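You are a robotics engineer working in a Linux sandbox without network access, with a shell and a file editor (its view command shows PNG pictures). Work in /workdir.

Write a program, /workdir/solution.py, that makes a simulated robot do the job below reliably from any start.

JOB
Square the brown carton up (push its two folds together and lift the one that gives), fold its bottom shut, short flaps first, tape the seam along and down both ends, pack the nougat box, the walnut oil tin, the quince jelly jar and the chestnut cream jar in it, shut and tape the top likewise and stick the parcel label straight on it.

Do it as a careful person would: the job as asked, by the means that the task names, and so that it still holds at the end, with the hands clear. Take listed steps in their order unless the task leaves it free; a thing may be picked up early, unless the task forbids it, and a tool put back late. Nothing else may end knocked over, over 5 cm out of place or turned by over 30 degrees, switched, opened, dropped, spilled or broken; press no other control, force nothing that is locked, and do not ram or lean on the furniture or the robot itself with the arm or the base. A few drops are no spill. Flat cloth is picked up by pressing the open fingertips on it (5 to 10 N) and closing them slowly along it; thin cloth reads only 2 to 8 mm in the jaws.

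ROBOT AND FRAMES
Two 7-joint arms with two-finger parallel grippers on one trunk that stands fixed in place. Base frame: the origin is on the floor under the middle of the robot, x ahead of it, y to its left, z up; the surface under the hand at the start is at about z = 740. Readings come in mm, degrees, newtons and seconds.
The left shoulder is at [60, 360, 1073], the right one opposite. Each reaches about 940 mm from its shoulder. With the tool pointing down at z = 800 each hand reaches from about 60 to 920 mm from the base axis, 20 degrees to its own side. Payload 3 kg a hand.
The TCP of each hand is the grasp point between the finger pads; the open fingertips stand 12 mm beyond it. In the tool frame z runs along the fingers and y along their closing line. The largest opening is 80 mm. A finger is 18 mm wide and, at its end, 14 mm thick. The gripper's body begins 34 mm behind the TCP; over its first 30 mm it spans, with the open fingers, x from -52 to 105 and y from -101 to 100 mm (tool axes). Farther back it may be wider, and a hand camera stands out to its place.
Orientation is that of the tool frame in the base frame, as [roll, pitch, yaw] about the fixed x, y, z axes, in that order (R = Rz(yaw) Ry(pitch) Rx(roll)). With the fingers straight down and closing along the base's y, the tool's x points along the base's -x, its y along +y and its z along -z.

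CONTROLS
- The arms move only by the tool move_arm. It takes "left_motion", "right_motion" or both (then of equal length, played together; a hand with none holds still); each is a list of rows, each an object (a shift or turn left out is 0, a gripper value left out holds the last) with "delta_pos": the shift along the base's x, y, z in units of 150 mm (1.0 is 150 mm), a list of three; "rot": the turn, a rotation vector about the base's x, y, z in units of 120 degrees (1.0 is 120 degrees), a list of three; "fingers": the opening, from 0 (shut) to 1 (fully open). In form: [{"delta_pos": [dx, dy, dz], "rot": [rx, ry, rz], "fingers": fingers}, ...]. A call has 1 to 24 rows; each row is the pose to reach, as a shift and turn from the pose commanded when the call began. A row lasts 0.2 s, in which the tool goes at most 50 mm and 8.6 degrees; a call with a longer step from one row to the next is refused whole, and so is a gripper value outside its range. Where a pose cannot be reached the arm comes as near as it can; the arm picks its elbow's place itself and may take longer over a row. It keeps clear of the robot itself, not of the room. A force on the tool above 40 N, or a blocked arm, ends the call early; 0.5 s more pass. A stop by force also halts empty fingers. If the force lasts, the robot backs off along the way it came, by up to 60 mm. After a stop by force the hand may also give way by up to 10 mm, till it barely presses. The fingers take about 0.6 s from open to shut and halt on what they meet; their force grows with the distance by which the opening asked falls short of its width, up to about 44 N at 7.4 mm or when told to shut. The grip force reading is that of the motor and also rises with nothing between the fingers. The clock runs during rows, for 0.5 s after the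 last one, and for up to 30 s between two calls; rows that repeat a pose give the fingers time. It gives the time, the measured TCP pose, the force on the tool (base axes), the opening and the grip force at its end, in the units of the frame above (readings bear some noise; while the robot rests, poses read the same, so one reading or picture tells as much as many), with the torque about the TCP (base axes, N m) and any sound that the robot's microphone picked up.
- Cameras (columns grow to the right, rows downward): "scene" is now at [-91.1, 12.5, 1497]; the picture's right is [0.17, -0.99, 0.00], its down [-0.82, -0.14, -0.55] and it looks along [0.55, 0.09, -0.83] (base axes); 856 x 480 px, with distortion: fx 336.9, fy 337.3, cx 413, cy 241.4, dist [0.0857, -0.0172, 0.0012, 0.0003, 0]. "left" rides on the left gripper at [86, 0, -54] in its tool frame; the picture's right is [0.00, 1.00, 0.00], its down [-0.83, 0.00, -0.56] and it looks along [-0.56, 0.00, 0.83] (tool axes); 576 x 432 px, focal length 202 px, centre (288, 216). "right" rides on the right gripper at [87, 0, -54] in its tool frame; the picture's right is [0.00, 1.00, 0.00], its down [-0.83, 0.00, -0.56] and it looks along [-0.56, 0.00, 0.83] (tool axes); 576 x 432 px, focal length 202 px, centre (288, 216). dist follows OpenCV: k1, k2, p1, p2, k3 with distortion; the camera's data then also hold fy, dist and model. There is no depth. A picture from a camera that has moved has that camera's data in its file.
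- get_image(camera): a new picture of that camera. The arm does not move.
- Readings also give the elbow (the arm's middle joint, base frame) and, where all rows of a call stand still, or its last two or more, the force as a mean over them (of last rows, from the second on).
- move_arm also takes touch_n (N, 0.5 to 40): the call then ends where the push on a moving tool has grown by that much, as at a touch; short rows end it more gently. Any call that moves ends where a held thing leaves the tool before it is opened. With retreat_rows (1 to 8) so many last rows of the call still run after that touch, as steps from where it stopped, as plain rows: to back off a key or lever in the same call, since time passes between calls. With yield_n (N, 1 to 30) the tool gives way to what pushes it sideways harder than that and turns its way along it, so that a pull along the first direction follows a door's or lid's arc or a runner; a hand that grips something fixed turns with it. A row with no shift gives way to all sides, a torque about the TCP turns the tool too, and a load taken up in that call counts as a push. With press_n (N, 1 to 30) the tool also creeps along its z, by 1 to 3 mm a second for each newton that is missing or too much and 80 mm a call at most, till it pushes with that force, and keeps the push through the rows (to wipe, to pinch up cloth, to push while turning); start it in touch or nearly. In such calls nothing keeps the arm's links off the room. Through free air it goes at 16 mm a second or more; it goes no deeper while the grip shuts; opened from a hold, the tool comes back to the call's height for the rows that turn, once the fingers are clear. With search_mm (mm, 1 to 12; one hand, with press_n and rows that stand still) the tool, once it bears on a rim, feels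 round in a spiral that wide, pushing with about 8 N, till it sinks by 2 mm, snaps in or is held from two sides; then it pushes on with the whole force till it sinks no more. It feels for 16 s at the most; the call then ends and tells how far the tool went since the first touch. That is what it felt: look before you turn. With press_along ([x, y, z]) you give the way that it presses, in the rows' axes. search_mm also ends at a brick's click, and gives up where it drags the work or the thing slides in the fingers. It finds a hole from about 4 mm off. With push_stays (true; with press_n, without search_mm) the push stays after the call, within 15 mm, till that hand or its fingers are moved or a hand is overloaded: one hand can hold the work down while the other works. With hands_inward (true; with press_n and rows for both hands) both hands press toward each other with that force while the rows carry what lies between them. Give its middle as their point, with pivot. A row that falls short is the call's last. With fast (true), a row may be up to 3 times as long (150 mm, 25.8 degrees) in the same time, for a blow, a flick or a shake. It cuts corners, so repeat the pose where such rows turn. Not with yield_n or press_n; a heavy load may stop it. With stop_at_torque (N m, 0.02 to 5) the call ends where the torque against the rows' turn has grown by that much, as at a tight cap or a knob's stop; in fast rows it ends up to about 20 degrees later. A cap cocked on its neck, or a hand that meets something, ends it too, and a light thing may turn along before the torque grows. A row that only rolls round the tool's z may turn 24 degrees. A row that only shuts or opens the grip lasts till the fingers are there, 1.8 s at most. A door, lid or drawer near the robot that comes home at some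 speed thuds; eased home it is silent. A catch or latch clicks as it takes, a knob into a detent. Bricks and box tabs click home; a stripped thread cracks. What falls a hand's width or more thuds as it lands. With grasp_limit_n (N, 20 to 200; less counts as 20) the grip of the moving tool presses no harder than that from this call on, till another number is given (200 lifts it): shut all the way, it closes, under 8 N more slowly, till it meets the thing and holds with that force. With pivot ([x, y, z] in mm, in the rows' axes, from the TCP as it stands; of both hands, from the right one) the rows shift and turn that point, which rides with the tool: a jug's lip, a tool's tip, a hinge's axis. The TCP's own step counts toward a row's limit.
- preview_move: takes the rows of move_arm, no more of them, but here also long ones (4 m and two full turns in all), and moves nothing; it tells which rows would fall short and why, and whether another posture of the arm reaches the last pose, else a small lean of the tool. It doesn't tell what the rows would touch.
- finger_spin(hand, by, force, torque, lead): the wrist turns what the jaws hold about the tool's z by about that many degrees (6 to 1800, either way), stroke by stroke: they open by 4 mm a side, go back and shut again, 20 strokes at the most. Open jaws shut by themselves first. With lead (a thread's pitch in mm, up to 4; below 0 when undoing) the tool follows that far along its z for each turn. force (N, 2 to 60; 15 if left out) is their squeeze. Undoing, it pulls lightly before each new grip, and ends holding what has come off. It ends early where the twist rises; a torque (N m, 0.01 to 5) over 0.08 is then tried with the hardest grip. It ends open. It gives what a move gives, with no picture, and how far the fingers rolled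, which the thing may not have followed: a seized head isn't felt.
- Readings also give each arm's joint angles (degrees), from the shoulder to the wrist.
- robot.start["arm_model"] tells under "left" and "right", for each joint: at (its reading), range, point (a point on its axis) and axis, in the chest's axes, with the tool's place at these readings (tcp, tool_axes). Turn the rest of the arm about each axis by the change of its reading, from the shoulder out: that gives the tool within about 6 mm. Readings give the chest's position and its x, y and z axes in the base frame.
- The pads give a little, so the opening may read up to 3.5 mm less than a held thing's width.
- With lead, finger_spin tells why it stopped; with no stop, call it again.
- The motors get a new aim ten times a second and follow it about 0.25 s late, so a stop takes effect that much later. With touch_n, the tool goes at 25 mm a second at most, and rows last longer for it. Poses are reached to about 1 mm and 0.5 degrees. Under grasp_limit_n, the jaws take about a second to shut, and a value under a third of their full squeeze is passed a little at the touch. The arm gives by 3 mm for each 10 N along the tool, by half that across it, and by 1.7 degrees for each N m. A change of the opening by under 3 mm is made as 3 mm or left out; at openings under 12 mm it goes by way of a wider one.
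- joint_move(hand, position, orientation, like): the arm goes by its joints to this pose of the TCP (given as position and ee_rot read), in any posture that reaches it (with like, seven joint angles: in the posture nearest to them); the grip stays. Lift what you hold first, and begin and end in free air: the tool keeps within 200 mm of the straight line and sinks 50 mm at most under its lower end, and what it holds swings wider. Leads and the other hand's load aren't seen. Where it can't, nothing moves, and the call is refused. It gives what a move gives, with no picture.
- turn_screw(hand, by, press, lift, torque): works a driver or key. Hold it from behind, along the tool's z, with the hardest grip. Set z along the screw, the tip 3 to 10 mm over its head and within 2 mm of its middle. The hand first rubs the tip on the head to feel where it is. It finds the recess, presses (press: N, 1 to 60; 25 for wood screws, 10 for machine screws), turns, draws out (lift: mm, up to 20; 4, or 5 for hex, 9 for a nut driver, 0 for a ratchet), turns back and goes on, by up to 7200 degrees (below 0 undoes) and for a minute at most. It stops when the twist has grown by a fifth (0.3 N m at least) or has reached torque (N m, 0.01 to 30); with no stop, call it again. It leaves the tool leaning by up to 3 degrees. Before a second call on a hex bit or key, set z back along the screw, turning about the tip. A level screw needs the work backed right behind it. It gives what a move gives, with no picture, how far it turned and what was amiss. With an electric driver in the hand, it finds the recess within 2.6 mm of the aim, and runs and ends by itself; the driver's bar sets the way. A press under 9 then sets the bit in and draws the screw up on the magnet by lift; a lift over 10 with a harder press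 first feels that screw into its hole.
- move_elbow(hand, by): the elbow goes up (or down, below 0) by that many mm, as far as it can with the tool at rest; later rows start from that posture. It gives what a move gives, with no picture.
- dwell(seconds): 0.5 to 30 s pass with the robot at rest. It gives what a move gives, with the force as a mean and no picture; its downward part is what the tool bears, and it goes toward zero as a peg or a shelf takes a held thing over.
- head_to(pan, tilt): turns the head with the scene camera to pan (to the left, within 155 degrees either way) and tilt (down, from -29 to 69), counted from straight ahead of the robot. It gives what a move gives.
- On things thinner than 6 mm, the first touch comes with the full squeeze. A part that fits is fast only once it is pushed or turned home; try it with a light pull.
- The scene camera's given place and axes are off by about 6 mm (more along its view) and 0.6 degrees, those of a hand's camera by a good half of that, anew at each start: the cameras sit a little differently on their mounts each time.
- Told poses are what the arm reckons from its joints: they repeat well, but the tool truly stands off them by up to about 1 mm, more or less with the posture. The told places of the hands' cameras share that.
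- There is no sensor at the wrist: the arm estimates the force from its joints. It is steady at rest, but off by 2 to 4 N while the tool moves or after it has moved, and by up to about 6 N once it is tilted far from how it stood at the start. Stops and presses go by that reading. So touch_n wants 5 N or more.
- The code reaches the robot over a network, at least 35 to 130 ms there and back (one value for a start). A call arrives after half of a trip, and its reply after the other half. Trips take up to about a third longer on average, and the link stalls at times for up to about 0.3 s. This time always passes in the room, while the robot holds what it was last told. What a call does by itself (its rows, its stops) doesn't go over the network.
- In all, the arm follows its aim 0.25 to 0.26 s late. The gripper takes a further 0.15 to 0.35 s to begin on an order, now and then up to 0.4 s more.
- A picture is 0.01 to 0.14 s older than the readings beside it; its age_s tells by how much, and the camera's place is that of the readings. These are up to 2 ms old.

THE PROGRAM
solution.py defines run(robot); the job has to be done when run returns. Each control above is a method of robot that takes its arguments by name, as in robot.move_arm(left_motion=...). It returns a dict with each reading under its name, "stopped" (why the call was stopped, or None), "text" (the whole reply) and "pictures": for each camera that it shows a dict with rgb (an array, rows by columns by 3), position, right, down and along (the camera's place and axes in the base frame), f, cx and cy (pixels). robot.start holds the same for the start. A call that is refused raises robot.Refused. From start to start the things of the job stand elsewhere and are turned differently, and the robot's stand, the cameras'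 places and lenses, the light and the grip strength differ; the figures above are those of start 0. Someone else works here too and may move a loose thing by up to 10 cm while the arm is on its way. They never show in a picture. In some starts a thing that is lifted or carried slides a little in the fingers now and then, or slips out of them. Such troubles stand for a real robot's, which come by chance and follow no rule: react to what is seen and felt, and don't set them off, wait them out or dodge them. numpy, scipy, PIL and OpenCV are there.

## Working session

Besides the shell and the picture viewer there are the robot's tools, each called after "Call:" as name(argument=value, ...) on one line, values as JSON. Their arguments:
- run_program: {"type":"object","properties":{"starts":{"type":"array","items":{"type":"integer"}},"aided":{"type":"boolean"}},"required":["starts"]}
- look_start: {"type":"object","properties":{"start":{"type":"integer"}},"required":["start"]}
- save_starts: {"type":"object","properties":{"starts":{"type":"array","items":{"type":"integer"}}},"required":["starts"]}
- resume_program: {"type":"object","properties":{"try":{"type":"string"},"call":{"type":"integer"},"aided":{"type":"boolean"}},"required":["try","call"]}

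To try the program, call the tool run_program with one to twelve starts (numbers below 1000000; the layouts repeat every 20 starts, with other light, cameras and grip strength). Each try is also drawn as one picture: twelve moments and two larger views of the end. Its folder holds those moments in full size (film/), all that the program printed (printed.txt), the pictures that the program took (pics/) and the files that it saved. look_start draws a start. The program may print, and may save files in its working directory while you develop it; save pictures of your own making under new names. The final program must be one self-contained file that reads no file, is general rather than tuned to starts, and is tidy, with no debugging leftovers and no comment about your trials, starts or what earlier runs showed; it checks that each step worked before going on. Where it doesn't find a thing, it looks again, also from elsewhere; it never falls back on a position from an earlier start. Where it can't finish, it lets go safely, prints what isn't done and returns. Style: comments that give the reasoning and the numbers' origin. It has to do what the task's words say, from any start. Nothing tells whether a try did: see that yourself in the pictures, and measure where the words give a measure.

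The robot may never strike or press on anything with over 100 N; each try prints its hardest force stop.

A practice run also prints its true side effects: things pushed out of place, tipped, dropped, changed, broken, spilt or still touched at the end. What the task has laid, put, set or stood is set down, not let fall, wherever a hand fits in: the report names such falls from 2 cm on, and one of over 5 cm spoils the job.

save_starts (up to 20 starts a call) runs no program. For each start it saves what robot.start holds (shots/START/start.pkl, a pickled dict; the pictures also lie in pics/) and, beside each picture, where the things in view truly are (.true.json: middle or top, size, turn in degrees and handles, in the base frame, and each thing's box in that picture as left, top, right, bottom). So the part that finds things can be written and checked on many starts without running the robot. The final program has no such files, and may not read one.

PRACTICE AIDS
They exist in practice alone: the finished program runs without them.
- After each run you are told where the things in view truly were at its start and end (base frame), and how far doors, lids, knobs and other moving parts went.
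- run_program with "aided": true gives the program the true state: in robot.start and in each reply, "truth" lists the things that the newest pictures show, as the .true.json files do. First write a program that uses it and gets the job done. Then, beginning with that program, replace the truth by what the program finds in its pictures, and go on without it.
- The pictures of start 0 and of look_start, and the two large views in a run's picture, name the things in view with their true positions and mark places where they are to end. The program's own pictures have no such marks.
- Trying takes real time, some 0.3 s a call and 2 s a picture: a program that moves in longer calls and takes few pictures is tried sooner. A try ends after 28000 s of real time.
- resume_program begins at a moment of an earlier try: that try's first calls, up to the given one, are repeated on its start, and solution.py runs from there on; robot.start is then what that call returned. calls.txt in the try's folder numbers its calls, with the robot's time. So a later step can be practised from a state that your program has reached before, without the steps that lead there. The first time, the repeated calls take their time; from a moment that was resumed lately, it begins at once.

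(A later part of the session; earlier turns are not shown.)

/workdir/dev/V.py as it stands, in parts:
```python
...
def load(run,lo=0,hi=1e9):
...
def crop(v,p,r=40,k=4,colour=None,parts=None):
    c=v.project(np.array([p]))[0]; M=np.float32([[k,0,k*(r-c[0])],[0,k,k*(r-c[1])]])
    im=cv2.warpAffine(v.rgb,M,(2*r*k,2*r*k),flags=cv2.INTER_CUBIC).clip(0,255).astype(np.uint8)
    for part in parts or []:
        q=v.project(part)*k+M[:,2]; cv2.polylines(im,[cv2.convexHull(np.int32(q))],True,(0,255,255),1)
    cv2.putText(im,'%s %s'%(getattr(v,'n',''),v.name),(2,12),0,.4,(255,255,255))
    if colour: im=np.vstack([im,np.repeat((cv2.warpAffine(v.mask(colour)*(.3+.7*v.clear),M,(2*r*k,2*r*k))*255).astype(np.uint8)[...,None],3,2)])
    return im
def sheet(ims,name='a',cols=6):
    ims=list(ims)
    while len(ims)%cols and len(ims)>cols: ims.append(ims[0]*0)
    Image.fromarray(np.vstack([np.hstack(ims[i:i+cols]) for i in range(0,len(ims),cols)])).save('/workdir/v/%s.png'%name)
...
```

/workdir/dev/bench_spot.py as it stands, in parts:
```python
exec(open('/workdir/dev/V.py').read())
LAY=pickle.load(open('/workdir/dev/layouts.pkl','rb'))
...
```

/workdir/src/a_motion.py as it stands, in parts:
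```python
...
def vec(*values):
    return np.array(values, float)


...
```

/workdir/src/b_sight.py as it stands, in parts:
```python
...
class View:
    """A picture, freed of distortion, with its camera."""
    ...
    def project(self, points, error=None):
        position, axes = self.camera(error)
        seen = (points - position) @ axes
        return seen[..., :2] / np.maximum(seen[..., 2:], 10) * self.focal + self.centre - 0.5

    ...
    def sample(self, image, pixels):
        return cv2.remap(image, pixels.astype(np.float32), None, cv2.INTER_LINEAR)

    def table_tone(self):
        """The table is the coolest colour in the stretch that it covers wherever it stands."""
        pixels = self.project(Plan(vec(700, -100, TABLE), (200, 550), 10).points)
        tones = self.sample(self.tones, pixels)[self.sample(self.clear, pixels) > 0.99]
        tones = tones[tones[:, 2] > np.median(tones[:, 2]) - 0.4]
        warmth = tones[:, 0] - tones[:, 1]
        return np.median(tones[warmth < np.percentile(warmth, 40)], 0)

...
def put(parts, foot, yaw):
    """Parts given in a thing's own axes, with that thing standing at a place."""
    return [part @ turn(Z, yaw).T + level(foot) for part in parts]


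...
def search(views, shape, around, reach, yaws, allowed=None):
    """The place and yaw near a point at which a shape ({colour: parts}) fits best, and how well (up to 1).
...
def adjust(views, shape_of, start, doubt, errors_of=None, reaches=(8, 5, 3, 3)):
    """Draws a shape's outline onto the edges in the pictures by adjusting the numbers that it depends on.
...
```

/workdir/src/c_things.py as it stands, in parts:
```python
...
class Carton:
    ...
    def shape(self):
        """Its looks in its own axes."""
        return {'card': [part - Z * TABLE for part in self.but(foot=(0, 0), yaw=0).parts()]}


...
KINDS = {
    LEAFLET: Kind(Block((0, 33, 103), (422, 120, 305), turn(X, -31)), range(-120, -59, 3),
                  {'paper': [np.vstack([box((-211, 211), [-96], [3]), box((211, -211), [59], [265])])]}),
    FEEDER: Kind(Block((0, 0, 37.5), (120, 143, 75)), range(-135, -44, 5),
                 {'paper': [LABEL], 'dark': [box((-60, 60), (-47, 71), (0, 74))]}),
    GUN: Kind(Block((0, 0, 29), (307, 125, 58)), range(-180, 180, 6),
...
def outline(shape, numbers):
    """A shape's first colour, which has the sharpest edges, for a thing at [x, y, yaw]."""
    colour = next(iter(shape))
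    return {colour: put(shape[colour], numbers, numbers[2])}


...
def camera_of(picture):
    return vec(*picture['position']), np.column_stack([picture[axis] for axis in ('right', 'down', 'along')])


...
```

View /workdir/runs/105_start70/film.png

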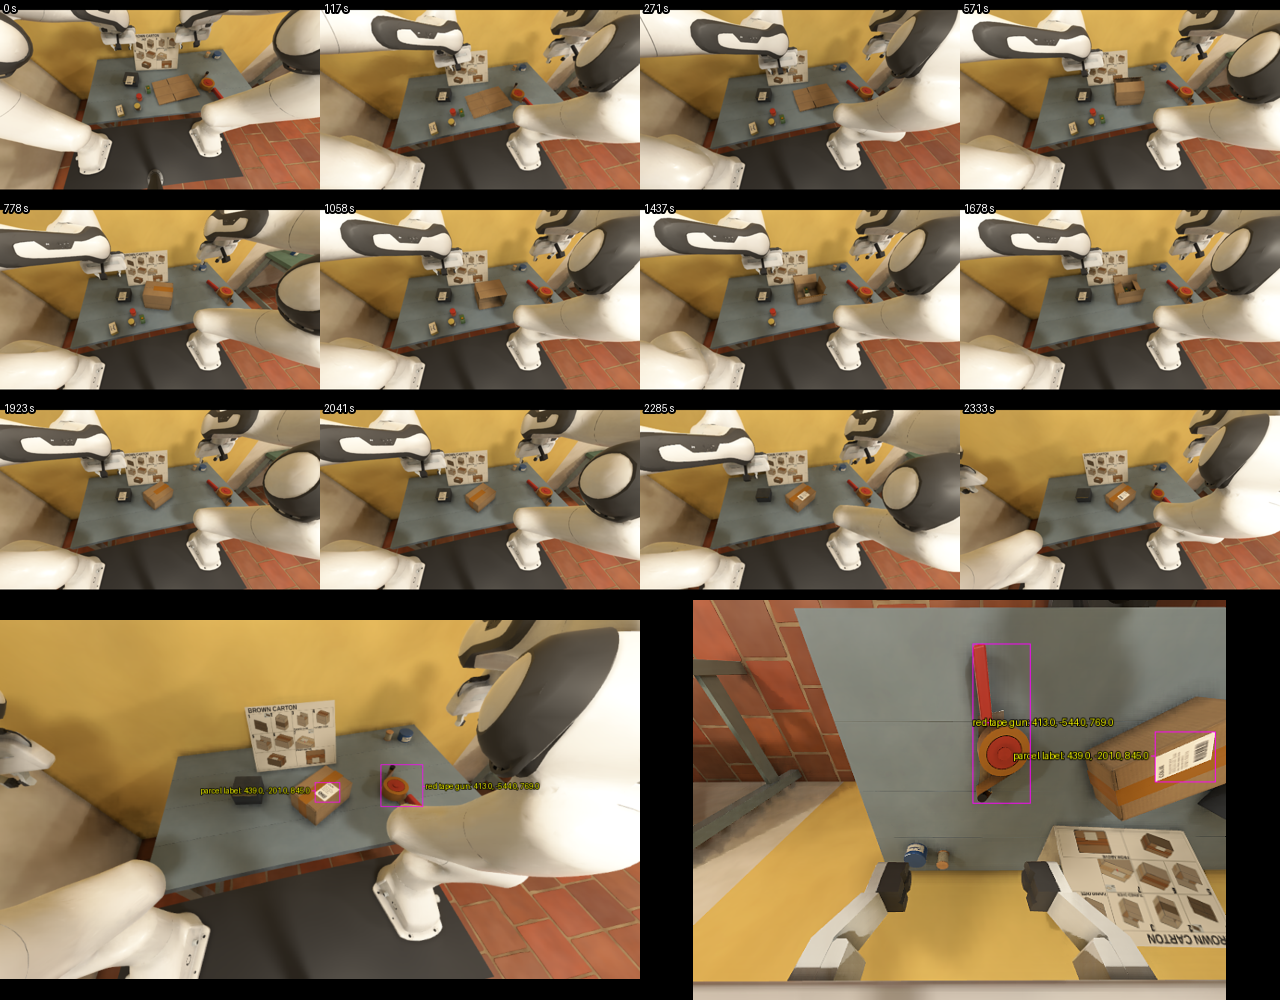

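```bash
cd /workdir && dev/rs until=1 && ls runs/105_start70/pics | wc -l && ls runs/105_start70/pics | grep png | awk -F_ '{print $1"_"$2}' | tr '\n' ' ' | cut -c1-4000; cat dev/V.py
```

```text
360
000_left.png 000_right.png 000_scene.png 008_scene.png 010_left.png 012_right.png 017_right.png 023_right.png 029_right.png 035_right.png 043_left.png 049_left.png 056_left.png 062_left.png 071_left.png 084_scene.png 086_left.png 088_right.png 097_left.png 1001_right.png 1006_scene.png 1008_left.png 100_left.png 1010_right.png 1014_scene.png 1016_left.png 1018_right.png 1034_scene.png 1036_left.png 1038_right.png 1054_scene.png 1056_left.png 1058_right.png 1074_scene.png 1076_left.png 1078_right.png 1089_right.png 1093_right.png 1097_right.png 1110_right.png 1123_right.png 1138_right.png 1143_scene.png 1145_left.png 1147_right.png 1151_scene.png 1153_left.png 1155_right.png 1160_left.png 119_scene.png 1216_scene.png 1218_left.png 121_left.png 1220_right.png 1224_right.png 1226_scene.png 1231_right.png 123_right.png 1243_right.png 1245_scene.png 127_right.png 129_scene.png 134_right.png 148_right.png 150_scene.png 170_scene.png 172_left.png 174_right.png 194_scene.png 196_left.png 198_right.png 225_scene.png 227_left.png 229_right.png 246_scene.png 248_left.png 250_right.png 280_scene.png 282_left.png 284_right.png 312_scene.png 314_left.png 316_right.png 336_scene.png 338_left.png 340_right.png 350_right.png 355_right.png 359_right.png 372_right.png 386_right.png 401_right.png 406_scene.png 408_left.png 410_right.png 414_scene.png 416_left.png 418_right.png 434_scene.png 436_left.png 438_right.png 454_scene.png 456_left.png 458_right.png 474_scene.png 476_left.png 478_right.png 489_right.png 493_right.png 498_right.png 510_right.png 523_right.png 538_right.png 543_scene.png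 545_left.png 547_right.png 551_scene.png 553_left.png 555_right.png 571_scene.png 573_left.png 575_right.png 590_scene.png 592_left.png 594_right.png 608_scene.png 610_left.png 612_right.png 646_scene.png 648_left.png 650_right.png 657_right.png 672_scene.png 674_left.png 676_right.png 684_left.png 687_left.png 695_scene.png 697_left.png 699_right.png 706_left.png 709_left.png 717_scene.png 719_left.png 721_right.png 728_left.png 731_left.png 739_scene.png 741_left.png 743_right.png 750_left.png 753_left.png 766_scene.png 768_left.png 770_right.png 777_left.png 790_scene.png 792_left.png 794_right.png 801_right.png 815_scene.png 817_left.png 819_right.png 852_scene.png 854_left.png 856_right.png 885_scene.png 887_left.png 889_right.png 915_scene.png 917_left.png 919_right.png 938_scene.png 940_left.png 942_right.png 952_right.png 956_right.png 960_right.png 973_right.png 986_right.png 
"""load the views of a run: views(run) -> list of (record, View)"""
import os,sys,glob,pickle
os.makedirs('/tmp/w',exist_ok=True); os.chdir('/tmp/w')
exec(open('/workdir/solution.py').read().split('\nRESUME=b')[0])
from PIL import Image
note=lambda *a:print(*a)
def load(run,lo=0,hi=1e9):
    d=sorted(glob.glob('/workdir/runs/%s*'%run))[0]; out=[]; f=open(d+'/views.pkl','rb'); pics=sorted(glob.glob(d+'/pics/*.png'),key=lambda p:int(os.path.basename(p).split('_')[0]))
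    recs=[]
    while True:
        try: recs.append(pickle.load(f))
        except EOFError: break
    for r,p in zip(recs[::-1],pics[::-1]):
        if not lo<=r['n']<=hi: continue
        assert r['name'] in p,(r['n'],p)
        v=View(r['name'],dict(r['pic'],rgb=np.array(Image.open(p).convert('RGB'))),r['told'],r['error'])
        v.clear=np.unpackbits(r['clear'])[:v.clear.size].reshape(v.clear.shape).astype(np.float32); v.tones-=np.float32(r['tone']); v.n=r['n']; v.truth=pickle.loads(r['truth']); v.file=p
        out.append(v)
    return out[::-1]
def crop(v,p,r=40,k=4,colour=None,parts=None):
    c=v.project(np.array([p]))[0]; M=np.float32([[k,0,k*(r-c[0])],[0,k,k*(r-c[1])]])
    im=cv2.warpAffine(v.rgb,M,(2*r*k,2*r*k),flags=cv2.INTER_CUBIC).clip(0,255).astype(np.uint8)
    for part in parts or []:
        q=v.project(part)*k+M[:,2]; cv2.polylines(im,[cv2.convexHull(np.int32(q))],True,(0,255,255),1)
    cv2.putText(im,'%s %s'%(getattr(v,'n',''),v.name),(2,12),0,.4,(255,255,255))
    if colour: im=np.vstack([im,np.repeat((cv2.warpAffine(v.mask(colour)*(.3+.7*v.clear),M,(2*r*k,2*r*k))*255).astype(np.uint8)[...,None],3,2)])
    return im
def sheet(ims,name='a',cols=6):
    ims=list(ims)
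    while len(ims)%cols and len(ims)>cols: ims.append(ims[0]*0)
    Image.fromarray(np.vstack([np.hstack(ims[i:i+cols]) for i in range(0,len(ims),cols)])).save('/workdir/v/%s.png'%name)
import json
def start_views(n):
    s=pickle.load(open(f'/workdir/shots/{n}/start.pkl','rb')); T={}
    class R:
        start=s
        def dwell(r,**k): return s
        def get_image(r,camera): return s
    e=Eyes(Rig(R())); V=[_view(e,c) for c in CAMERAS]
    for f in glob.glob(f'/workdir/shots/{n}/pics/*.true.json'):
        t=json.load(open(f)); T.update({x['name']:x for x in (t['things'] if isinstance(t,dict) else t)})
    return e,V,T
```

Call:
run_program(starts=[71], aided=true)

```text
start 71: the program ran to its end; ended at 112 s after 63 calls; force stops 0; side effects: none; picture: runs/106_start71/film.png
truly, at the start (base frame, mm): brown carton middle [425.0, -163.0, 742.0], turned -66.0 degrees; nougat box middle [551.0, 262.0, 757.0], turned 19.0 degrees; brown carton inside top [384.0, -181.0, 818.0], turned -66.0 degrees; walnut oil tin middle [328.0, 67.0, 773.0], turned 89.0 degrees; quince jelly jar middle [387.0, 186.0, 771.0], turned -7.0 degrees; chestnut cream jar middle [310.0, 165.0, 771.0], turned -106.0 degrees; parcel label middle [538.0, 72.0, 815.0], turned -84.0 degrees; label feeder middle [576.0, 76.0, 777.0], turned -84.0 degrees; leaflet middle [791.0, -169.0, 873.0], turned -87.0 degrees; brown carton back top flap middle [567.0, -263.0, 751.0], turned to 0.0 degrees (shut 90.0, open 0.0); brown carton front top flap middle [505.0, -126.0, 742.0], turned to 0.0 degrees (shut 90.0, open 0.0); brown carton back wall middle [486.0, -299.0, 751.0], turned to 178.0 degrees (shut 90.0, open 0.0); brown carton left top flap middle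 [487.0, -96.0, 748.0], turned to 0.0 degrees (shut 90.0, open 0.0); brown carton left wall middle [410.0, -131.0, 748.0], turned to 2.0 degrees (shut 90.0, open 0.0); brown carton back bottom flap middle [405.0, -336.0, 751.0], turned to 0.0 degrees (shut 90.0, open 0.0); brown carton front bottom flap middle [344.0, -199.0, 742.0], turned to 0.0 degrees (shut 90.0, open 0.0)
truly, at the end (base frame, mm): brown carton middle [425.0, -163.0, 742.0], turned -66.0 degrees; nougat box middle [551.0, 262.0, 757.0], turned 19.0 degrees; brown carton inside top [384.0, -181.0, 818.0], turned -66.0 degrees; walnut oil tin middle [328.0, 67.0, 773.0], turned 89.0 degrees; quince jelly jar middle [387.0, 186.0, 771.0], turned -7.0 degrees; chestnut cream jar middle [310.0, 165.0, 771.0], turned -106.0 degrees; parcel label middle [538.0, 72.0, 815.0], turned -84.0 degrees; red tape gun middle [565.0, -525.0, 769.0], turned 8.0 degrees
truly, parts that move: brown carton back top flap turns from 90 (shut) to 0 (open) degrees: 0 at the start, 0 to 0 on the way, 0 at the end; brown carton front top flap turns from 90 (shut) to 0 (open) degrees: 0 at the start, 0 to 0 on the way, 0 at the end; brown carton back wall turns from 90 (shut) to 0 (open) degrees: 178 at the start, 178 to 178 on the way, 178 at the end; brown carton left top flap turns from 90 (shut) to 0 (open) degrees: 0 at the start, 0 to 0 on the way, 0 at the end; brown carton left wall turns from 90 (shut) to 0 (open) degrees: 2 at the start, 2 to 2 on the way, 2 at the end; brown carton back bottom flap turns from 90 (shut) to 0 (open) degrees: 0 at the start, 0 to 0 on the way, 0 at the end; brown carton front bottom flap turns from 90 (shut) to 0 (open) degrees: 0 at the start, 0 to 0 on the way, 0 at the end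; brown carton left bottom flap turns from 90 (shut) to 0 (open) degrees: 0 at the start, 0 to 0 on the way, 0 at the end
```

```bash
cd /workdir && cut -c1-200 runs/106_start71/log.txt | grep -v "  plan" | head -60; python3 -c "
from PIL import Image
import numpy as np
ims=[np.array(Image.open('runs/105_start70/pics/%s.png'%n).convert('RGB')) for n in ('684_left','687_left','750_left','753_left')]
Image.fromarray(np.vstack([np.hstack(ims[:2]),np.hstack(ims[2:])])).save('v/a.png')"
```

```text
== 0 find everything and make room #0 0s
  carton [ 459.  -229.4  -65.4    0.6    2.9   -5.7    2.1    9.2] 0.91 0.7
  spot leaflet [ 787.8 -170.3  -87.9] 0.52 0.49 ERR [-3.2 -1.3] -0.9
  spot label feeder [561.6  76.7 -83.8] 0.58 0.62 ERR [-2.1  2. ] 0.2
  spot tape gun [ 566.4 -522.2    8. ] 0.67 0.76 ERR [1.4 2.8] -0.0
  spot nougat box [550.  262.9  19. ] 0.65 0.67 ERR [-1.   0.9] -0.0
  spot walnut oil tin [327.   66.7  90.1] 0.71 0.76 ERR [-1.  -0.3] 1.1
  spot quince jelly jar [386.  189.8  -0.1] 0.64 0.52 ERR [-1.   3.8] 0
  spot chestnut cream jar [309.3 167.6   0.2] 0.77 0.63 ERR [-0.7  2.6] 0
calibrated [ 6.4 -1.  -4.   0.3 -0.5 -0.  -3.5 -0.1 -1.5  0.   0.2 -0.2  0.9  0.3 -6.9  0.2 -0.4 -0. ] 0.91
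  spot leaflet [ 791.4 -169.3  -87.3] 0.43 0.9 ERR [ 0.4 -0.3] -0.3
  spot label feeder [563.8  74.2 -84. ] 0.65 0.96 ERR [ 0.2 -0.5] 0.0
  spot tape gun [ 564.8 -524.6    8.2] 0.7 0.82 ERR [-0.2  0.4] 0.2
  spot nougat box [550.8 261.9  19.1] 0.66 0.83 ERR [-0.2 -0.1] 0.1
  spot walnut oil tin [328.   68.4  87.2] 0.67 0.68 ERR [0.  1.4] -1.8
  spot quince jelly jar [385.8 186.8   0.8] 0.69 0.62 ERR [-1.2  0.8] 0
  spot chestnut cream jar [310.2 164.   -0.2] 0.76 0.78 ERR [ 0.2 -1. ] 0
station [ 500. -340.  740.] table [ 610. -190.  740.]
  spot tape gun [ 564.9 -523.2    8. ] 0.69 0.95 ERR [-0.1  1.8] 0.0
  best 0 0
  best 0 0
 exception occurred:

Traceback (most recent call last):
  File "solution.py", line 2147, in run
    note('==',k,what,'#%d'%job.rig.robot.n,'%.0fs'%(time.time()-t0)); step(); save_job(job,k+1)
                                                                      ~~~~^^
  File "solution.py", line 1212, in survey
    self.gun_stand = self.move_gun(self.gun_stands())
                     ~~~~~~~~~~~~~^^^^^^^^^^^^^^^^^^^
  File "solution.py", line 1336, in move_gun
    self.drag_gun(stands)
    ~~~~~~~~~~~~~^^^^^^^^
  File "solution.py", line 1469, in drag_gun
    moves = sorted((heading(a) * far for a in range(0, 360, 30) for far in (70, 140)), key=merit, reverse=True)
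  File "solution.py", line 1467, in merit
    return min(room, inside, 90) - distance(gun.foot + by, stands[0][0]) / 10
                                                           ~~~~~~^^^
IndexError: list index out of range
```

View /workdir/v/a.png

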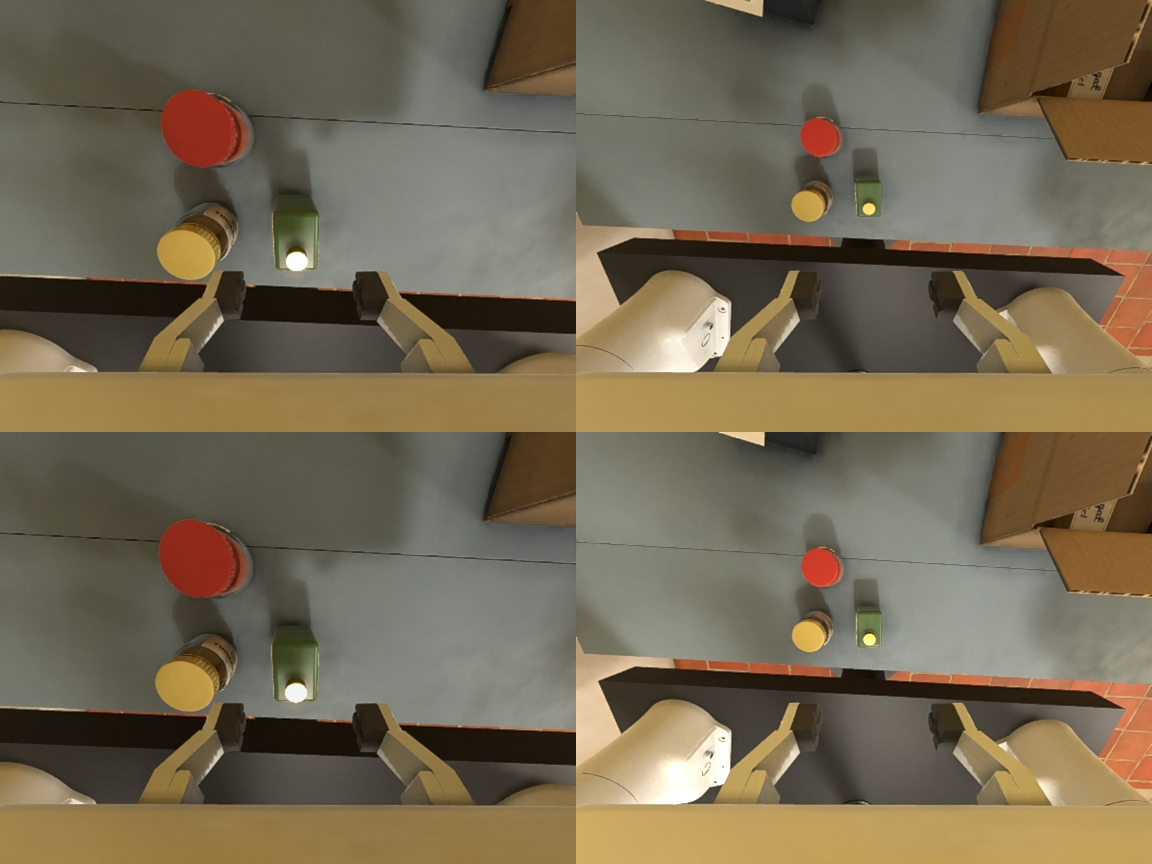

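```bash
cd /workdir && cat runs/105_start70/pics/684_left.json | cut -c1-600; cat > /tmp/b.py <<'E'
exec(open('/workdir/dev/V.py').read())
d='/workdir/runs/105_start70/pics/'
def mk(n,tone=None):
    j=json.load(open(d+n+'.json')); name=n.split('_')[1]
    j['rgb']=np.array(Image.open(d+n+'.png').convert('RGB'))
    v=View(name,j,camera_of(j),np.zeros(6))
    if name!='scene': v.clear[268:]=0
    v.tone=v.table_tone() if tone is None else tone
    v.tones-=np.float32(v.tone); return v
t=mk('010_left').tone; print(t*100)
ims=[]
for n in('684_left','687_left','750_left','753_left'):
    v=mk(n,t); k=KINDS[TIN]
    foot,yaw,score=search([v],k.shape,vec(305,25,740),130,k.yaws)
    num,found=adjust([v],lambda n:outline(k.shape,n),[*foot[:2],yaw],[10,10,6])
    print(n,foot,yaw,score,num,found, v.sample(v.tones,v.project(np.array([[foot+Z*56+X*8]])))*100)
    ims.append(crop(v,foot+Z*40,50,3,'green',put(k.shape['green'],num,num[2])))
sheet(ims)
E
python3 /tmp/b.py
```

```text
{"position": [373.0, 5.1, 931.0], "right": [0.0481, -0.9989, -0.0005], "down": [-0.9433, -0.0456, 0.3288], "along": [-0.3284, -0.0154, -0.9444], "f": 201.7, "cx": 288.0, "cy": 216.0, "age_s": 0.124}
[ -0.1 -11.3 464.6]
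684_left [311.  -9. 740.] 0 0.3858719 [304.1  -5.2   3. ] 0.5409836065573771 [[[ -9.7 -29.7   1.6]]]
687_left [305.  -7. 740.] 0 0.5385158 [305.1  -5.    2. ] 0.813953488372093 [[[-14.5 -36.9  11.1]]]
750_left [307.  -9. 740.] 12 0.38826782 [299.6  -5.6   5.7] 0.5333333333333333 [[[ -9.  -28.1  -3.7]]]
753_left [305.  -7. 740.] 0 0.5698465 [305.4  -5.5   1.7] 0.7441860465116279 [[[-15.  -37.4  22. ]]]
```

View /workdir/v/a.png

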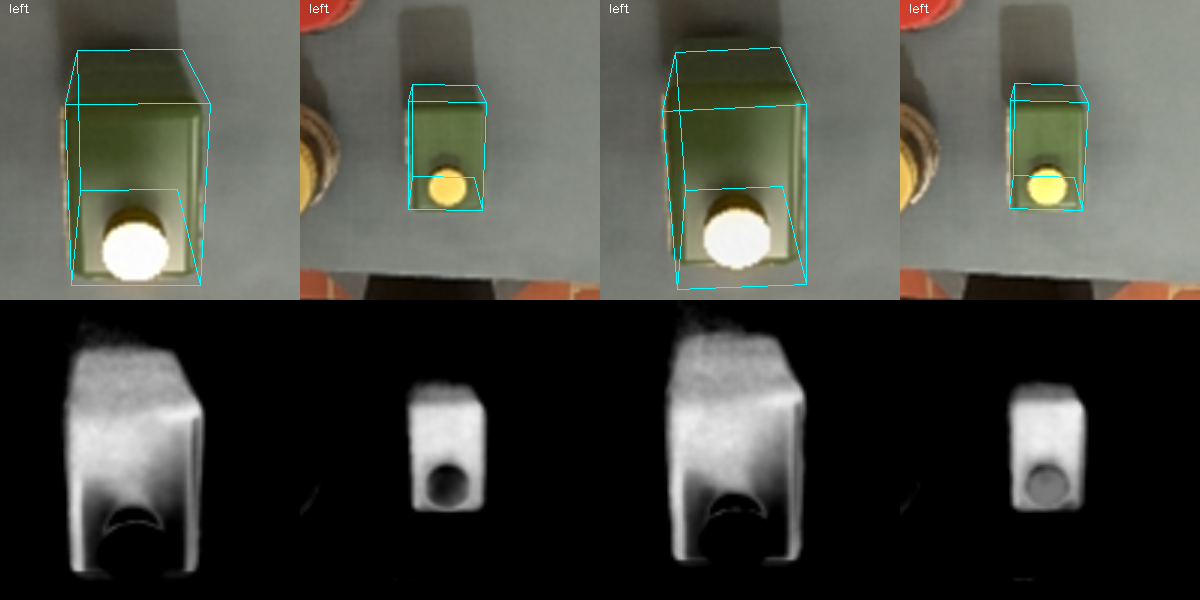

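```bash
cd /workdir && sed -n '1,3p;650,745p' runs/105_start70/calls.txt | awk '{printf "%s:%s:%s ",$1,$2,substr($4,1,6)}'; cat dev/dd; cat dev/dry.py | head -120
```

```text
1:1.4:move_a 2:2.7:move_a 3:5.8:joint_ 650:1283.9:get_im 651:1285.1:dwell 652:1285.2:get_im 653:1286.4:dwell 654:1286.5:get_im 655:1301.0:joint_ 656:1302.2:move_a 657:1306.0:joint_ 658:1307.1:move_a 659:1309.1:move_a 660:1310.3:dwell 661:1310.4:get_im 662:1312.2:move_a 663:1313.3:dwell 664:1313.5:get_im 665:1315.2:move_a 666:1316.7:move_a 667:1318.3:move_a 668:1321.9:joint_ 669:1323.0:move_a 670:1326.1:joint_ 671:1327.5:dwell 672:1327.6:get_im 673:1328.8:dwell 674:1328.9:get_im 675:1330.1:dwell 676:1330.2:get_im 677:1345.2:joint_ 678:1346.3:move_a 679:1350.2:joint_ 680:1351.5:move_a 681:1353.5:move_a 682:1354.7:dwell 683:1354.8:get_im 684:1356.6:move_a 685:1357.8:dwell 686:1357.9:get_im 687:1359.5:move_a 688:1361.1:move_a 689:1362.8:move_a 690:1366.4:joint_ 691:1367.6:move_a 692:1370.7:joint_ 693:1371.9:dwell 694:1372.0:get_im 695:1373.2:dwell 696:1373.3:get_im 697:1374.5:dwell 698:1374.6:get_im 699:1389.9:joint_ 700:1391.0:move_a 701:1394.8:joint_ 702:1396.1:move_a 703:1398.1:move_a 704:1399.3:dwell 705:1399.4:get_im 706:1401.2:move_a 707:1402.3:dwell 708:1402.5:get_im 709:1411.6:move_a 710:1413.0:move_a 711:1414.5:move_a 712:1419.6:move_a 713:1422.0:move_a 714:1423.8:move_a 715:1425.1:move_a 716:1427.1:move_a 717:1429.3:move_a 718:1434.9:move_a 719:1436.0:move_a 720:1437.1:dwell 721:1437.3:get_im 722:1438.5:dwell 723:1438.6:get_im 724:1439.8:dwell 725:1439.9:get_im 726:1444.9:joint_ 727:1446.0:move_a 728:1451.1:joint_ 729:1452.2:move_a 730:1454.1:move_a 731:1455.2:dwell 732:1455.3:get_im 733:1458.8:move_a 734:1460.6:move_a 735:1462.0:move_a 736:1466.9:move_a 737:1469.3:move_a 738:1471.2:move_a 739:1473.7:move_a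 740:1475.6:move_a 741:1478.0:move_a 742:1484.2:joint_ 743:1485.3:move_a 744:1486.5:dwell 745:1486.7:get_im #!/bin/bash
cd /workdir; dev/rs; export OMP_NUM_THREADS=1; a=(); b=(); i=0; for s in "$@"; do if ((i++%2)); then b+=($s); else a+=($s); fi; done
(python3 dev/dry.py ${a[@]} > /tmp/d1 2>&1 & python3 dev/dry.py ${b[@]} > /tmp/d2 2>&1; wait); cat /tmp/d1 /tmp/d2 | grep -v "^  " | sed "s, table;,;,; s,  *, ,g; s, | HITS {},,; s,\. , ,g" | cut -c1-420
"""kinematics-only stand-in for the robot: dry.py starts..."""
import sys,pickle,os,inspect,time
os.makedirs('/tmp/dry/%d'%os.getpid(),exist_ok=True); os.chdir('/tmp/dry/%d'%os.getpid())
exec(open('/workdir/solution.py').read())
LAY=pickle.load(open('/workdir/dev/layouts.pkl','rb')); OUT=[]; S={}
def caller():
    return next((f.function for f in inspect.stack(0) if (f.function in Job.__dict__ or f.function in('bend','go_on')) and f.function not in('take','best','carry','gun_mishaps')),'?')
def note(*a):
    if a[0]=='  plan':
        if len(a)<3 or a[2][0]<3: OUT.append('%s:%s %s'%(caller()+str(next(f.lineno for f in inspect.stack(0) if f.function==caller())),a[1][0],a[2][0] if len(a)>2 else 'NONE'))
    elif a[0]=='  stroke' and os.environ.get('WHY'): OUT.append(str(a[1:]))
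    elif a[0]=='  best' and a[2]<5: OUT.append('%s:best%d=%d'%(caller(),a[1],a[2]))
    elif a[0]=='  best' and caller() in('go_on','lay_label','tape','lay_strip'): OUT.append('%s %d:%d'%(caller()[:4],a[1],a[2]))
    elif a[0] in('  option','station','tape at','  aside','  slide','TROUBLE','GAVE UP','TROUBLE gun') or 'Trace' in str(a[0]) or 'Error' in str(a[0]): OUT.append(' '.join(str(x[:2].round()) if isinstance(x,np.ndarray) else str(x) for x in a[:3]))
print=lambda *a:None
def meet(s):
    S=[]
    for h in HANDS:
        P,ax,tool=(x[0] for x in s.arm[h].forward(s.q[h]))
        S.append(([(P[4]+ax[4]*8+ax[5]*6,122),(P[6]-tool[:,2]*16,69)],[(P[7]+tool@vec(23,k*132,-33),-11) for k in(-1,1)]+[(P[7]+tool@vec(90,0,-38),8)]))
    (W1,H1),(W2,H2)=S
    return min(distance(a[0],b[0])-a[1]-b[1] for A,B in((W1,W2),(W1,H2),(H1,W2)) for a in A for b in B)
class Dry:
    class Refused(Exception): pass
    def __init__(s,n):
        s.start=pickle.load(open(f'/workdir/shots/{n}/start.pkl','rb'))
        s.arm={h:Arm(s.start,h,{}) for h in HANDS}; s.q={h:np.radians([s.start[h+'_joint angles']]) for h in HANDS}
        s.cmd={h:(np.array(s.start[h+'_position']),Rotation.from_euler('xyz',s.start[h+'_ee_rot'],degrees=True).as_matrix()) for h in HANDS}
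        s.w={h:80 for h in HANDS}; s.hits={}; s.log=[]; s.swings=0
    def rep(s,text=''):
        r=dict(s.start,text=text,stopped=None)
        for h in HANDS:
            r[h+'_position']=list(s.cmd[h][0]); r[h+'_ee_rot']=list(Rotation.from_matrix(s.cmd[h][1]).as_euler('xyz',degrees=True)); r[h+'_joint angles']=list(np.degrees(s.q[h][0])); r[h+'_gripper_width']=s.w[h]; r[h+'_grasp_force']=20
        return r
    def move_arm(s,**kw):
        t=''
        first=dict(s.cmd)
        for i in range(24):
            for h,row in [(h,kw[h+'_motion'][i]) for h in HANDS if i<len(kw.get(h+'_motion',[]))]:
                p0,R0=first[h]
                s.cmd[h]=(p0+150*np.array(row.get('delta_pos',[0,0,0])),Rotation.from_rotvec(120*np.array(row.get('rot',[0,0,0.])),degrees=True).as_matrix()@R0)
                s.q[h],miss=s.arm[h].solve(s.q[h],s.cmd[h],4)
                if miss[0]>2: t='%s out of reach in %s %s'%(h,[(f.function,f.lineno) for f in inspect.stack(0)[3:6]],np.degrees(s.q[h][0]).round())
                if os.environ.get('TRACE') and caller() in os.environ['TRACE'].split(','): s.log.append('%s %s %s %s %.0f'%(caller(),h[0],s.cmd[h][0].round(),np.degrees(s.q[h][0]).round(),miss[0]))
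                if miss[0]>2 and s.log: sys.stdout.write('\n'.join(s.log[-int(os.environ.get('N',60))::3])+'\n'); os._exit(sys.stdout.flush() or 0)
                g=round(meet(s)); k=caller() if g<25 else 0
                if 0: s.hits['ARMS '+k]=min(s.hits.get('ARMS '+k,99),g)
                if 'fingers' in row:
                    s.w[h]=80*row['fingers'] or 22*any(f.function=='take' for f in inspect.stack(0))
                if s.cmd[h][0][2]<1100:
                    P=hand_points(s.w[h])@s.cmd[h][1].T+s.cmd[h][0]
                    if os.environ.get('EXT') and 'job' in S and S['job'].station is not None:
                        Q=(P-S['job'].station)[P[:,2]<825]
                        if len(Q): E=S.setdefault('ext',{}).setdefault(caller(),[999,-999,999,-999]); E[:]=min(E[0],Q[:,0].min()),max(E[1],Q[:,0].max()),min(E[2],Q[:,1].min()),max(E[3],Q[:,1].max())
                    for n,b in S['things'].items():
                        d=b.distance(P).min()
                        if d<2 and not(caller() in('stow','move_good','carry_gun','set_gun_down','lay_strip','draw_label','lay_label') and b.distance(s.cmd[h][0][None])[0]<80):
                            k=caller()+'/'+n[:4]; s.hits[k]=min(s.hits.get(k,9),round(d))
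        return s.rep(t)
    def joint_move(s,hand,position,orientation,like):
        if s.w[hand]==22: OUT.append('loaded swing in '+caller())
        s.cmd[hand]=(np.array(position),Rotation.from_euler('xyz',orientation,degrees=True).as_matrix()); s.q[hand]=np.radians([like]); return s.rep()
    def __getattr__(s,k): return lambda **kw:s.rep()
def survey(e):
    L=S['L']; e.table=Block((0,0,0),(720,1400,2000)).put(L['table'],0); S['things']=e.things
    L.setdefault(LEAFLET,(L['table']+X*140,-90))
    for n in KINDS: e.things[n]=KINDS[n].body.put(*L[n])
    e.things['oddments']=Block((250,-535,60),(110,170,120)).put(L['table'],0); e.rig.park(*HANDS); return Carton(*L['flat'],lying=True,skew=2)
def carton(e,*g):
    e.overview(g[0].foot); return g[0]
Eyes.survey=survey; Eyes.carton=carton; Eyes.view=lambda e,n:namedtuple("V","name")(n); Eyes.spot=lambda *a,**k:True; Eyes.find=lambda e,n,v:e.things[n]; Eyes.gun_in_hand=lambda e,g:np.zeros(3)
Eyes.taped=lambda e,views,*a:S['tape'][-1] if views is e.views else len(views)>0 or OUT.append('no glance at tab')
def wrapm(name,after):
    f=getattr(Job,name)
    def g(job,*a): r=f(job,*a); after(job,*a); return r
    g.__name__=name; setattr(Job,name,g)
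wrapm('lay_strip',lambda j,c:S['tape'].update({1:1}))
wrapm('shift',lambda j,c,f,y:y<-180 and j.expected[0].yaw>c.yaw and S['tape'].update({1:S['tape'][-1],-1:S['tape'][1]}))
wrapm('tape',lambda j:S['tape'].update({1:0,-1:0}))
wrapm('lay_label',lambda j,*a:S.update(label=1)); wrapm('draw_label',lambda j,*a:S.update(drawn=1))
def _cg(j,stands):
    f=compose(j.rig.last_low,inverse(j.pick)); g=j.things[GUN]; p,R=compose(f,(g.foot,turn(Z,g.yaw))); j.things[GUN]=KINDS[GUN].body.put(p,bearing(R[:,0])); OUT.append('gun %s %.0f'%(p[:2].round(),j.things[GUN].yaw))
wrapm('carry_gun',_cg); wrapm('set_gun_down',lambda j,p:setattr(j.rig,'last_low',p))
def why(rig,hand,rows,others):
    arm=rig.arms[hand]; q=arm.postures(rows[0],rig.joints(hand))
    if not len(q): return 'unreachable start %s'%rows[0][0]
    j,r,trail=arm.follow(q,rows,others); ease=np.minimum(j,r); k=ease.argmax(); T=trail[k]; prev=np.vstack([q[k],T[:-1]])
    terms={}
    for i,(p,o) in enumerate(zip(rows,others)):
        x=T[i:i+1]; m=np.degrees(np.minimum(x-arm.limits[:,0],arm.limits[:,1]-x))[0]; m[3]=min(m[3]+8,(np.degrees(x[0,3])-33)/2)
        e0=arm.ease(x,None)[1][0]; e1=arm.ease(x,o)[1][0]
        t={'j%d'%(m.argmin()+1):m.min(),'miss':40-20*arm.solve(prev[i:i+1],p,2)[1][0],'jump':55-np.degrees(np.abs(x-prev[i]).max())}
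        if e0<m.min()-.01: t['room']=e0
        if e1<min(e0,m.min())-.01: t['other']=e1
        n=min(t,key=t.get); terms[i]=(t[n],n)
    i=next(i for i in terms if terms[i][0]<=max(0,min(v[0] for v in terms.values()))+.01)
    return '%s %.0f row %d/%d at %s q %s'%(terms[i][1],ease[k],i,len(rows),rows[i][0].round(),np.degrees(T[i]).round())
_prep=Rig.prepare
def prep(rig,fingers=None,loaded=False,but=None,**ways):
    if os.environ.get('WHY'):
        rig.rise(*ways); rows=rig.rows_for(ways); C=rig.choices(rows,loaded)
        for h,p in C.items():
            if not p or p[0][0]<(6 if caller()==os.environ['WHY'] else 3): len([o for o in OUT if 'WHY' in o])<3 and OUT.append('\n   WHY %s %s %s\n'%(caller(),h,why(rig,h,rows[h],rig.arms['right'].obstacle(C['right'][0][2]) if h=='left' and len(C)>1 else rig.standing_by(h,len(rows[h])))))
    return _prep(rig,fingers,loaded,but,**ways)
Rig.prepare=prep
def feel(rig,hand,d,n,far,stride=0): rig.slide(hand,d*far*.7); return far*.7
Rig.feel=feel
search=lambda *a:(np.zeros(3),0,1-S['drawn'] if a[3]==10 else S['label'])
save_job=lambda j,k:S.update(job=j); tr=gun_truth=good_truth=label_truth=lambda *a:None
for n in map(int,sys.argv[1:]):
    S.update(L=LAY[n],tape={1:0,-1:0},label=0,drawn=0,things={}); OUT.clear(); d=Dry(n); t=time.time(); run(d)
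    sys.stdout.write('%d (%.0fs): %s | HITS %s\n'%(n,time.time()-t,'; '.join(dict.fromkeys(OUT)),d.hits)); sys.stdout.flush()
    if os.environ.get('EXT'): sys.stdout.write(str({k:np.round(v) for k,v in S['ext'].items()})+'\n')
```

```bash
cd /workdir && cat >> /tmp/b.py <<'E'
for n in ('010_left','043_left','049_left','056_left','062_left','086_left','674_left','684_left','687_left'):
    j=json.load(open(d+n+'.json')); j['rgb']=np.array(Image.open(d+n+'.png').convert('RGB'))
    v=View('left',j,camera_of(j),np.zeros(6)); v.clear[365:]=v.clear[268:,:228]=v.clear[268:,348:]=0
    try: print(n,v.table_tone()*100, 'local',v.sample(v.tones,v.project(np.array([[vec(330,-80,740),vec(400,-40,740)]])))*100)
    except Exception as e: print(n,'-')
sheet([np.array(Image.open(d+n+'.png').convert('RGB')) for n in('010_left','097_left')])
E
python3 /tmp/b.py | tail -18; grep -h MOVED runs/{09,10}*/log.txt | awk '{print $3,$4}' | sort | uniq -c
```

```text
753_left [305.  -7. 740.] 0 0.5698465 [305.4  -5.5   1.7] 0.7441860465116279 [[[-15.  -37.4  22. ]]]
010_left [  0.  -11.8 463.5] local [[[  0.    0.    0. ]
  [ -2.9  -6.3 489.2]]]
043_left [  0.1 -12.4 465.5] local [[[  0.    0.    0. ]
  [ -3.5  -6.5 483.1]]]
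049_left [ -1.2  -9.5 475.2] local [[[ -0.9  -7.  475. ]
  [ -2.7  -6.8 488.4]]]
056_left [ -1.   -9.7 470.4] local [[[ 12.  -20.1 474. ]
  [ -2.9  -7.1 487.4]]]
062_left [ -1.4  -9.  486.6] local [[[0. 0. 0.]
  [0. 0. 0.]]]
086_left [  0.1 -11.5 480.5] local [[[ 25.3 -41.4 487.6]
  [ -3.2  -7.4 485.9]]]
674_left [  1.1 -13.6 459.6] local [[[ -2.9  -5.9 494.2]
  [ -3.4  -7.4 489. ]]]
684_left -
687_left [  0.  -12.1 462.2] local [[[ -2.7  -6.7 492.7]
  [ -2.8  -7.2 489. ]]]
     15 nougat box
      2 quince jelly
     79 red tape
      1 stamps tin
      2 walnut oil
```

View /workdir/v/a.png

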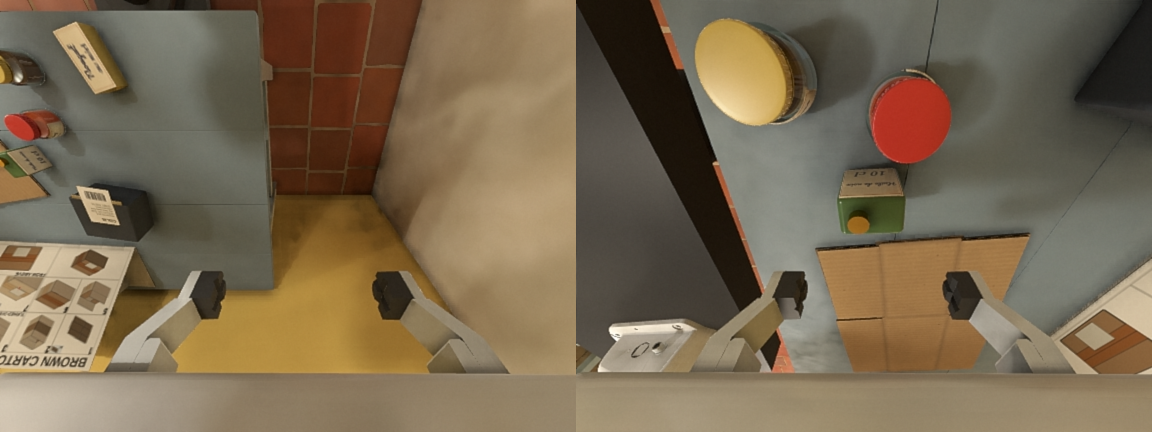

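```bash
cd /workdir && sed -n '55,120p' runs/105_start70/calls.txt | awk '{printf "%s:%s:%s ",$1,$2,substr($4,1,6)}'; cat runs/105_start70/pics/071_left.json; python3 -c "
from PIL import Image
import numpy as np
ims=[np.array(Image.open('runs/105_start70/pics/%s.png'%n).convert('RGB')) for n in ('071_left','086_left')]
Image.fromarray(np.hstack(ims)).save('v/a.png')"
```

```text
55:103.4:move_a 56:105.3:move_a 57:106.4:dwell 58:106.5:get_im 59:110.1:move_a 60:111.5:move_a 61:112.8:move_a 62:114.3:move_a 63:117.0:move_a 64:120.0:joint_ 65:122.5:joint_ 66:125.0:joint_ 67:126.1:dwell 68:126.3:get_im 69:127.5:dwell 70:127.7:get_im 71:128.8:dwell 72:129.0:get_im 73:140.8:joint_ 74:143.6:joint_ 75:147.4:joint_ 76:148.8:move_a 77:150.7:move_a 78:151.8:dwell 79:152.0:get_im 80:153.7:move_a 81:154.8:dwell 82:155.0:get_im 83:164.1:move_a 84:166.1:move_a 85:167.1:move_a 86:168.5:move_a 87:169.4:move_a 88:170.8:move_a 89:172.1:move_a 90:173.7:move_a 91:175.0:move_a 92:176.4:move_a 93:178.5:move_a 94:181.7:joint_ 95:184.2:joint_ 96:187.1:joint_ 97:188.2:dwell 98:188.3:get_im 99:189.5:dwell 100:189.7:get_im 101:190.9:dwell 102:191.0:get_im 103:204.4:joint_ 104:205.6:dwell 105:205.7:get_im 106:206.9:dwell 107:207.0:get_im 108:209.9:joint_ 109:211.1:move_a 110:213.2:move_a 111:214.3:dwell 112:214.5:get_im 113:218.1:move_a 114:219.9:move_a 115:221.1:move_a 116:226.6:move_a 117:228.4:move_a 118:229.3:move_a 119:231.0:move_a 120:232.3:move_a {"position": [365.8, -25.6, 919.3], "right": [-0.163, 0.9867, 0.0016], "down": [0.8163, 0.134, 0.5619], "along": [0.5542, 0.0929, -0.8272], "f": 201.7, "cx": 288.0, "cy": 216.0, "age_s": 0.126}
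```

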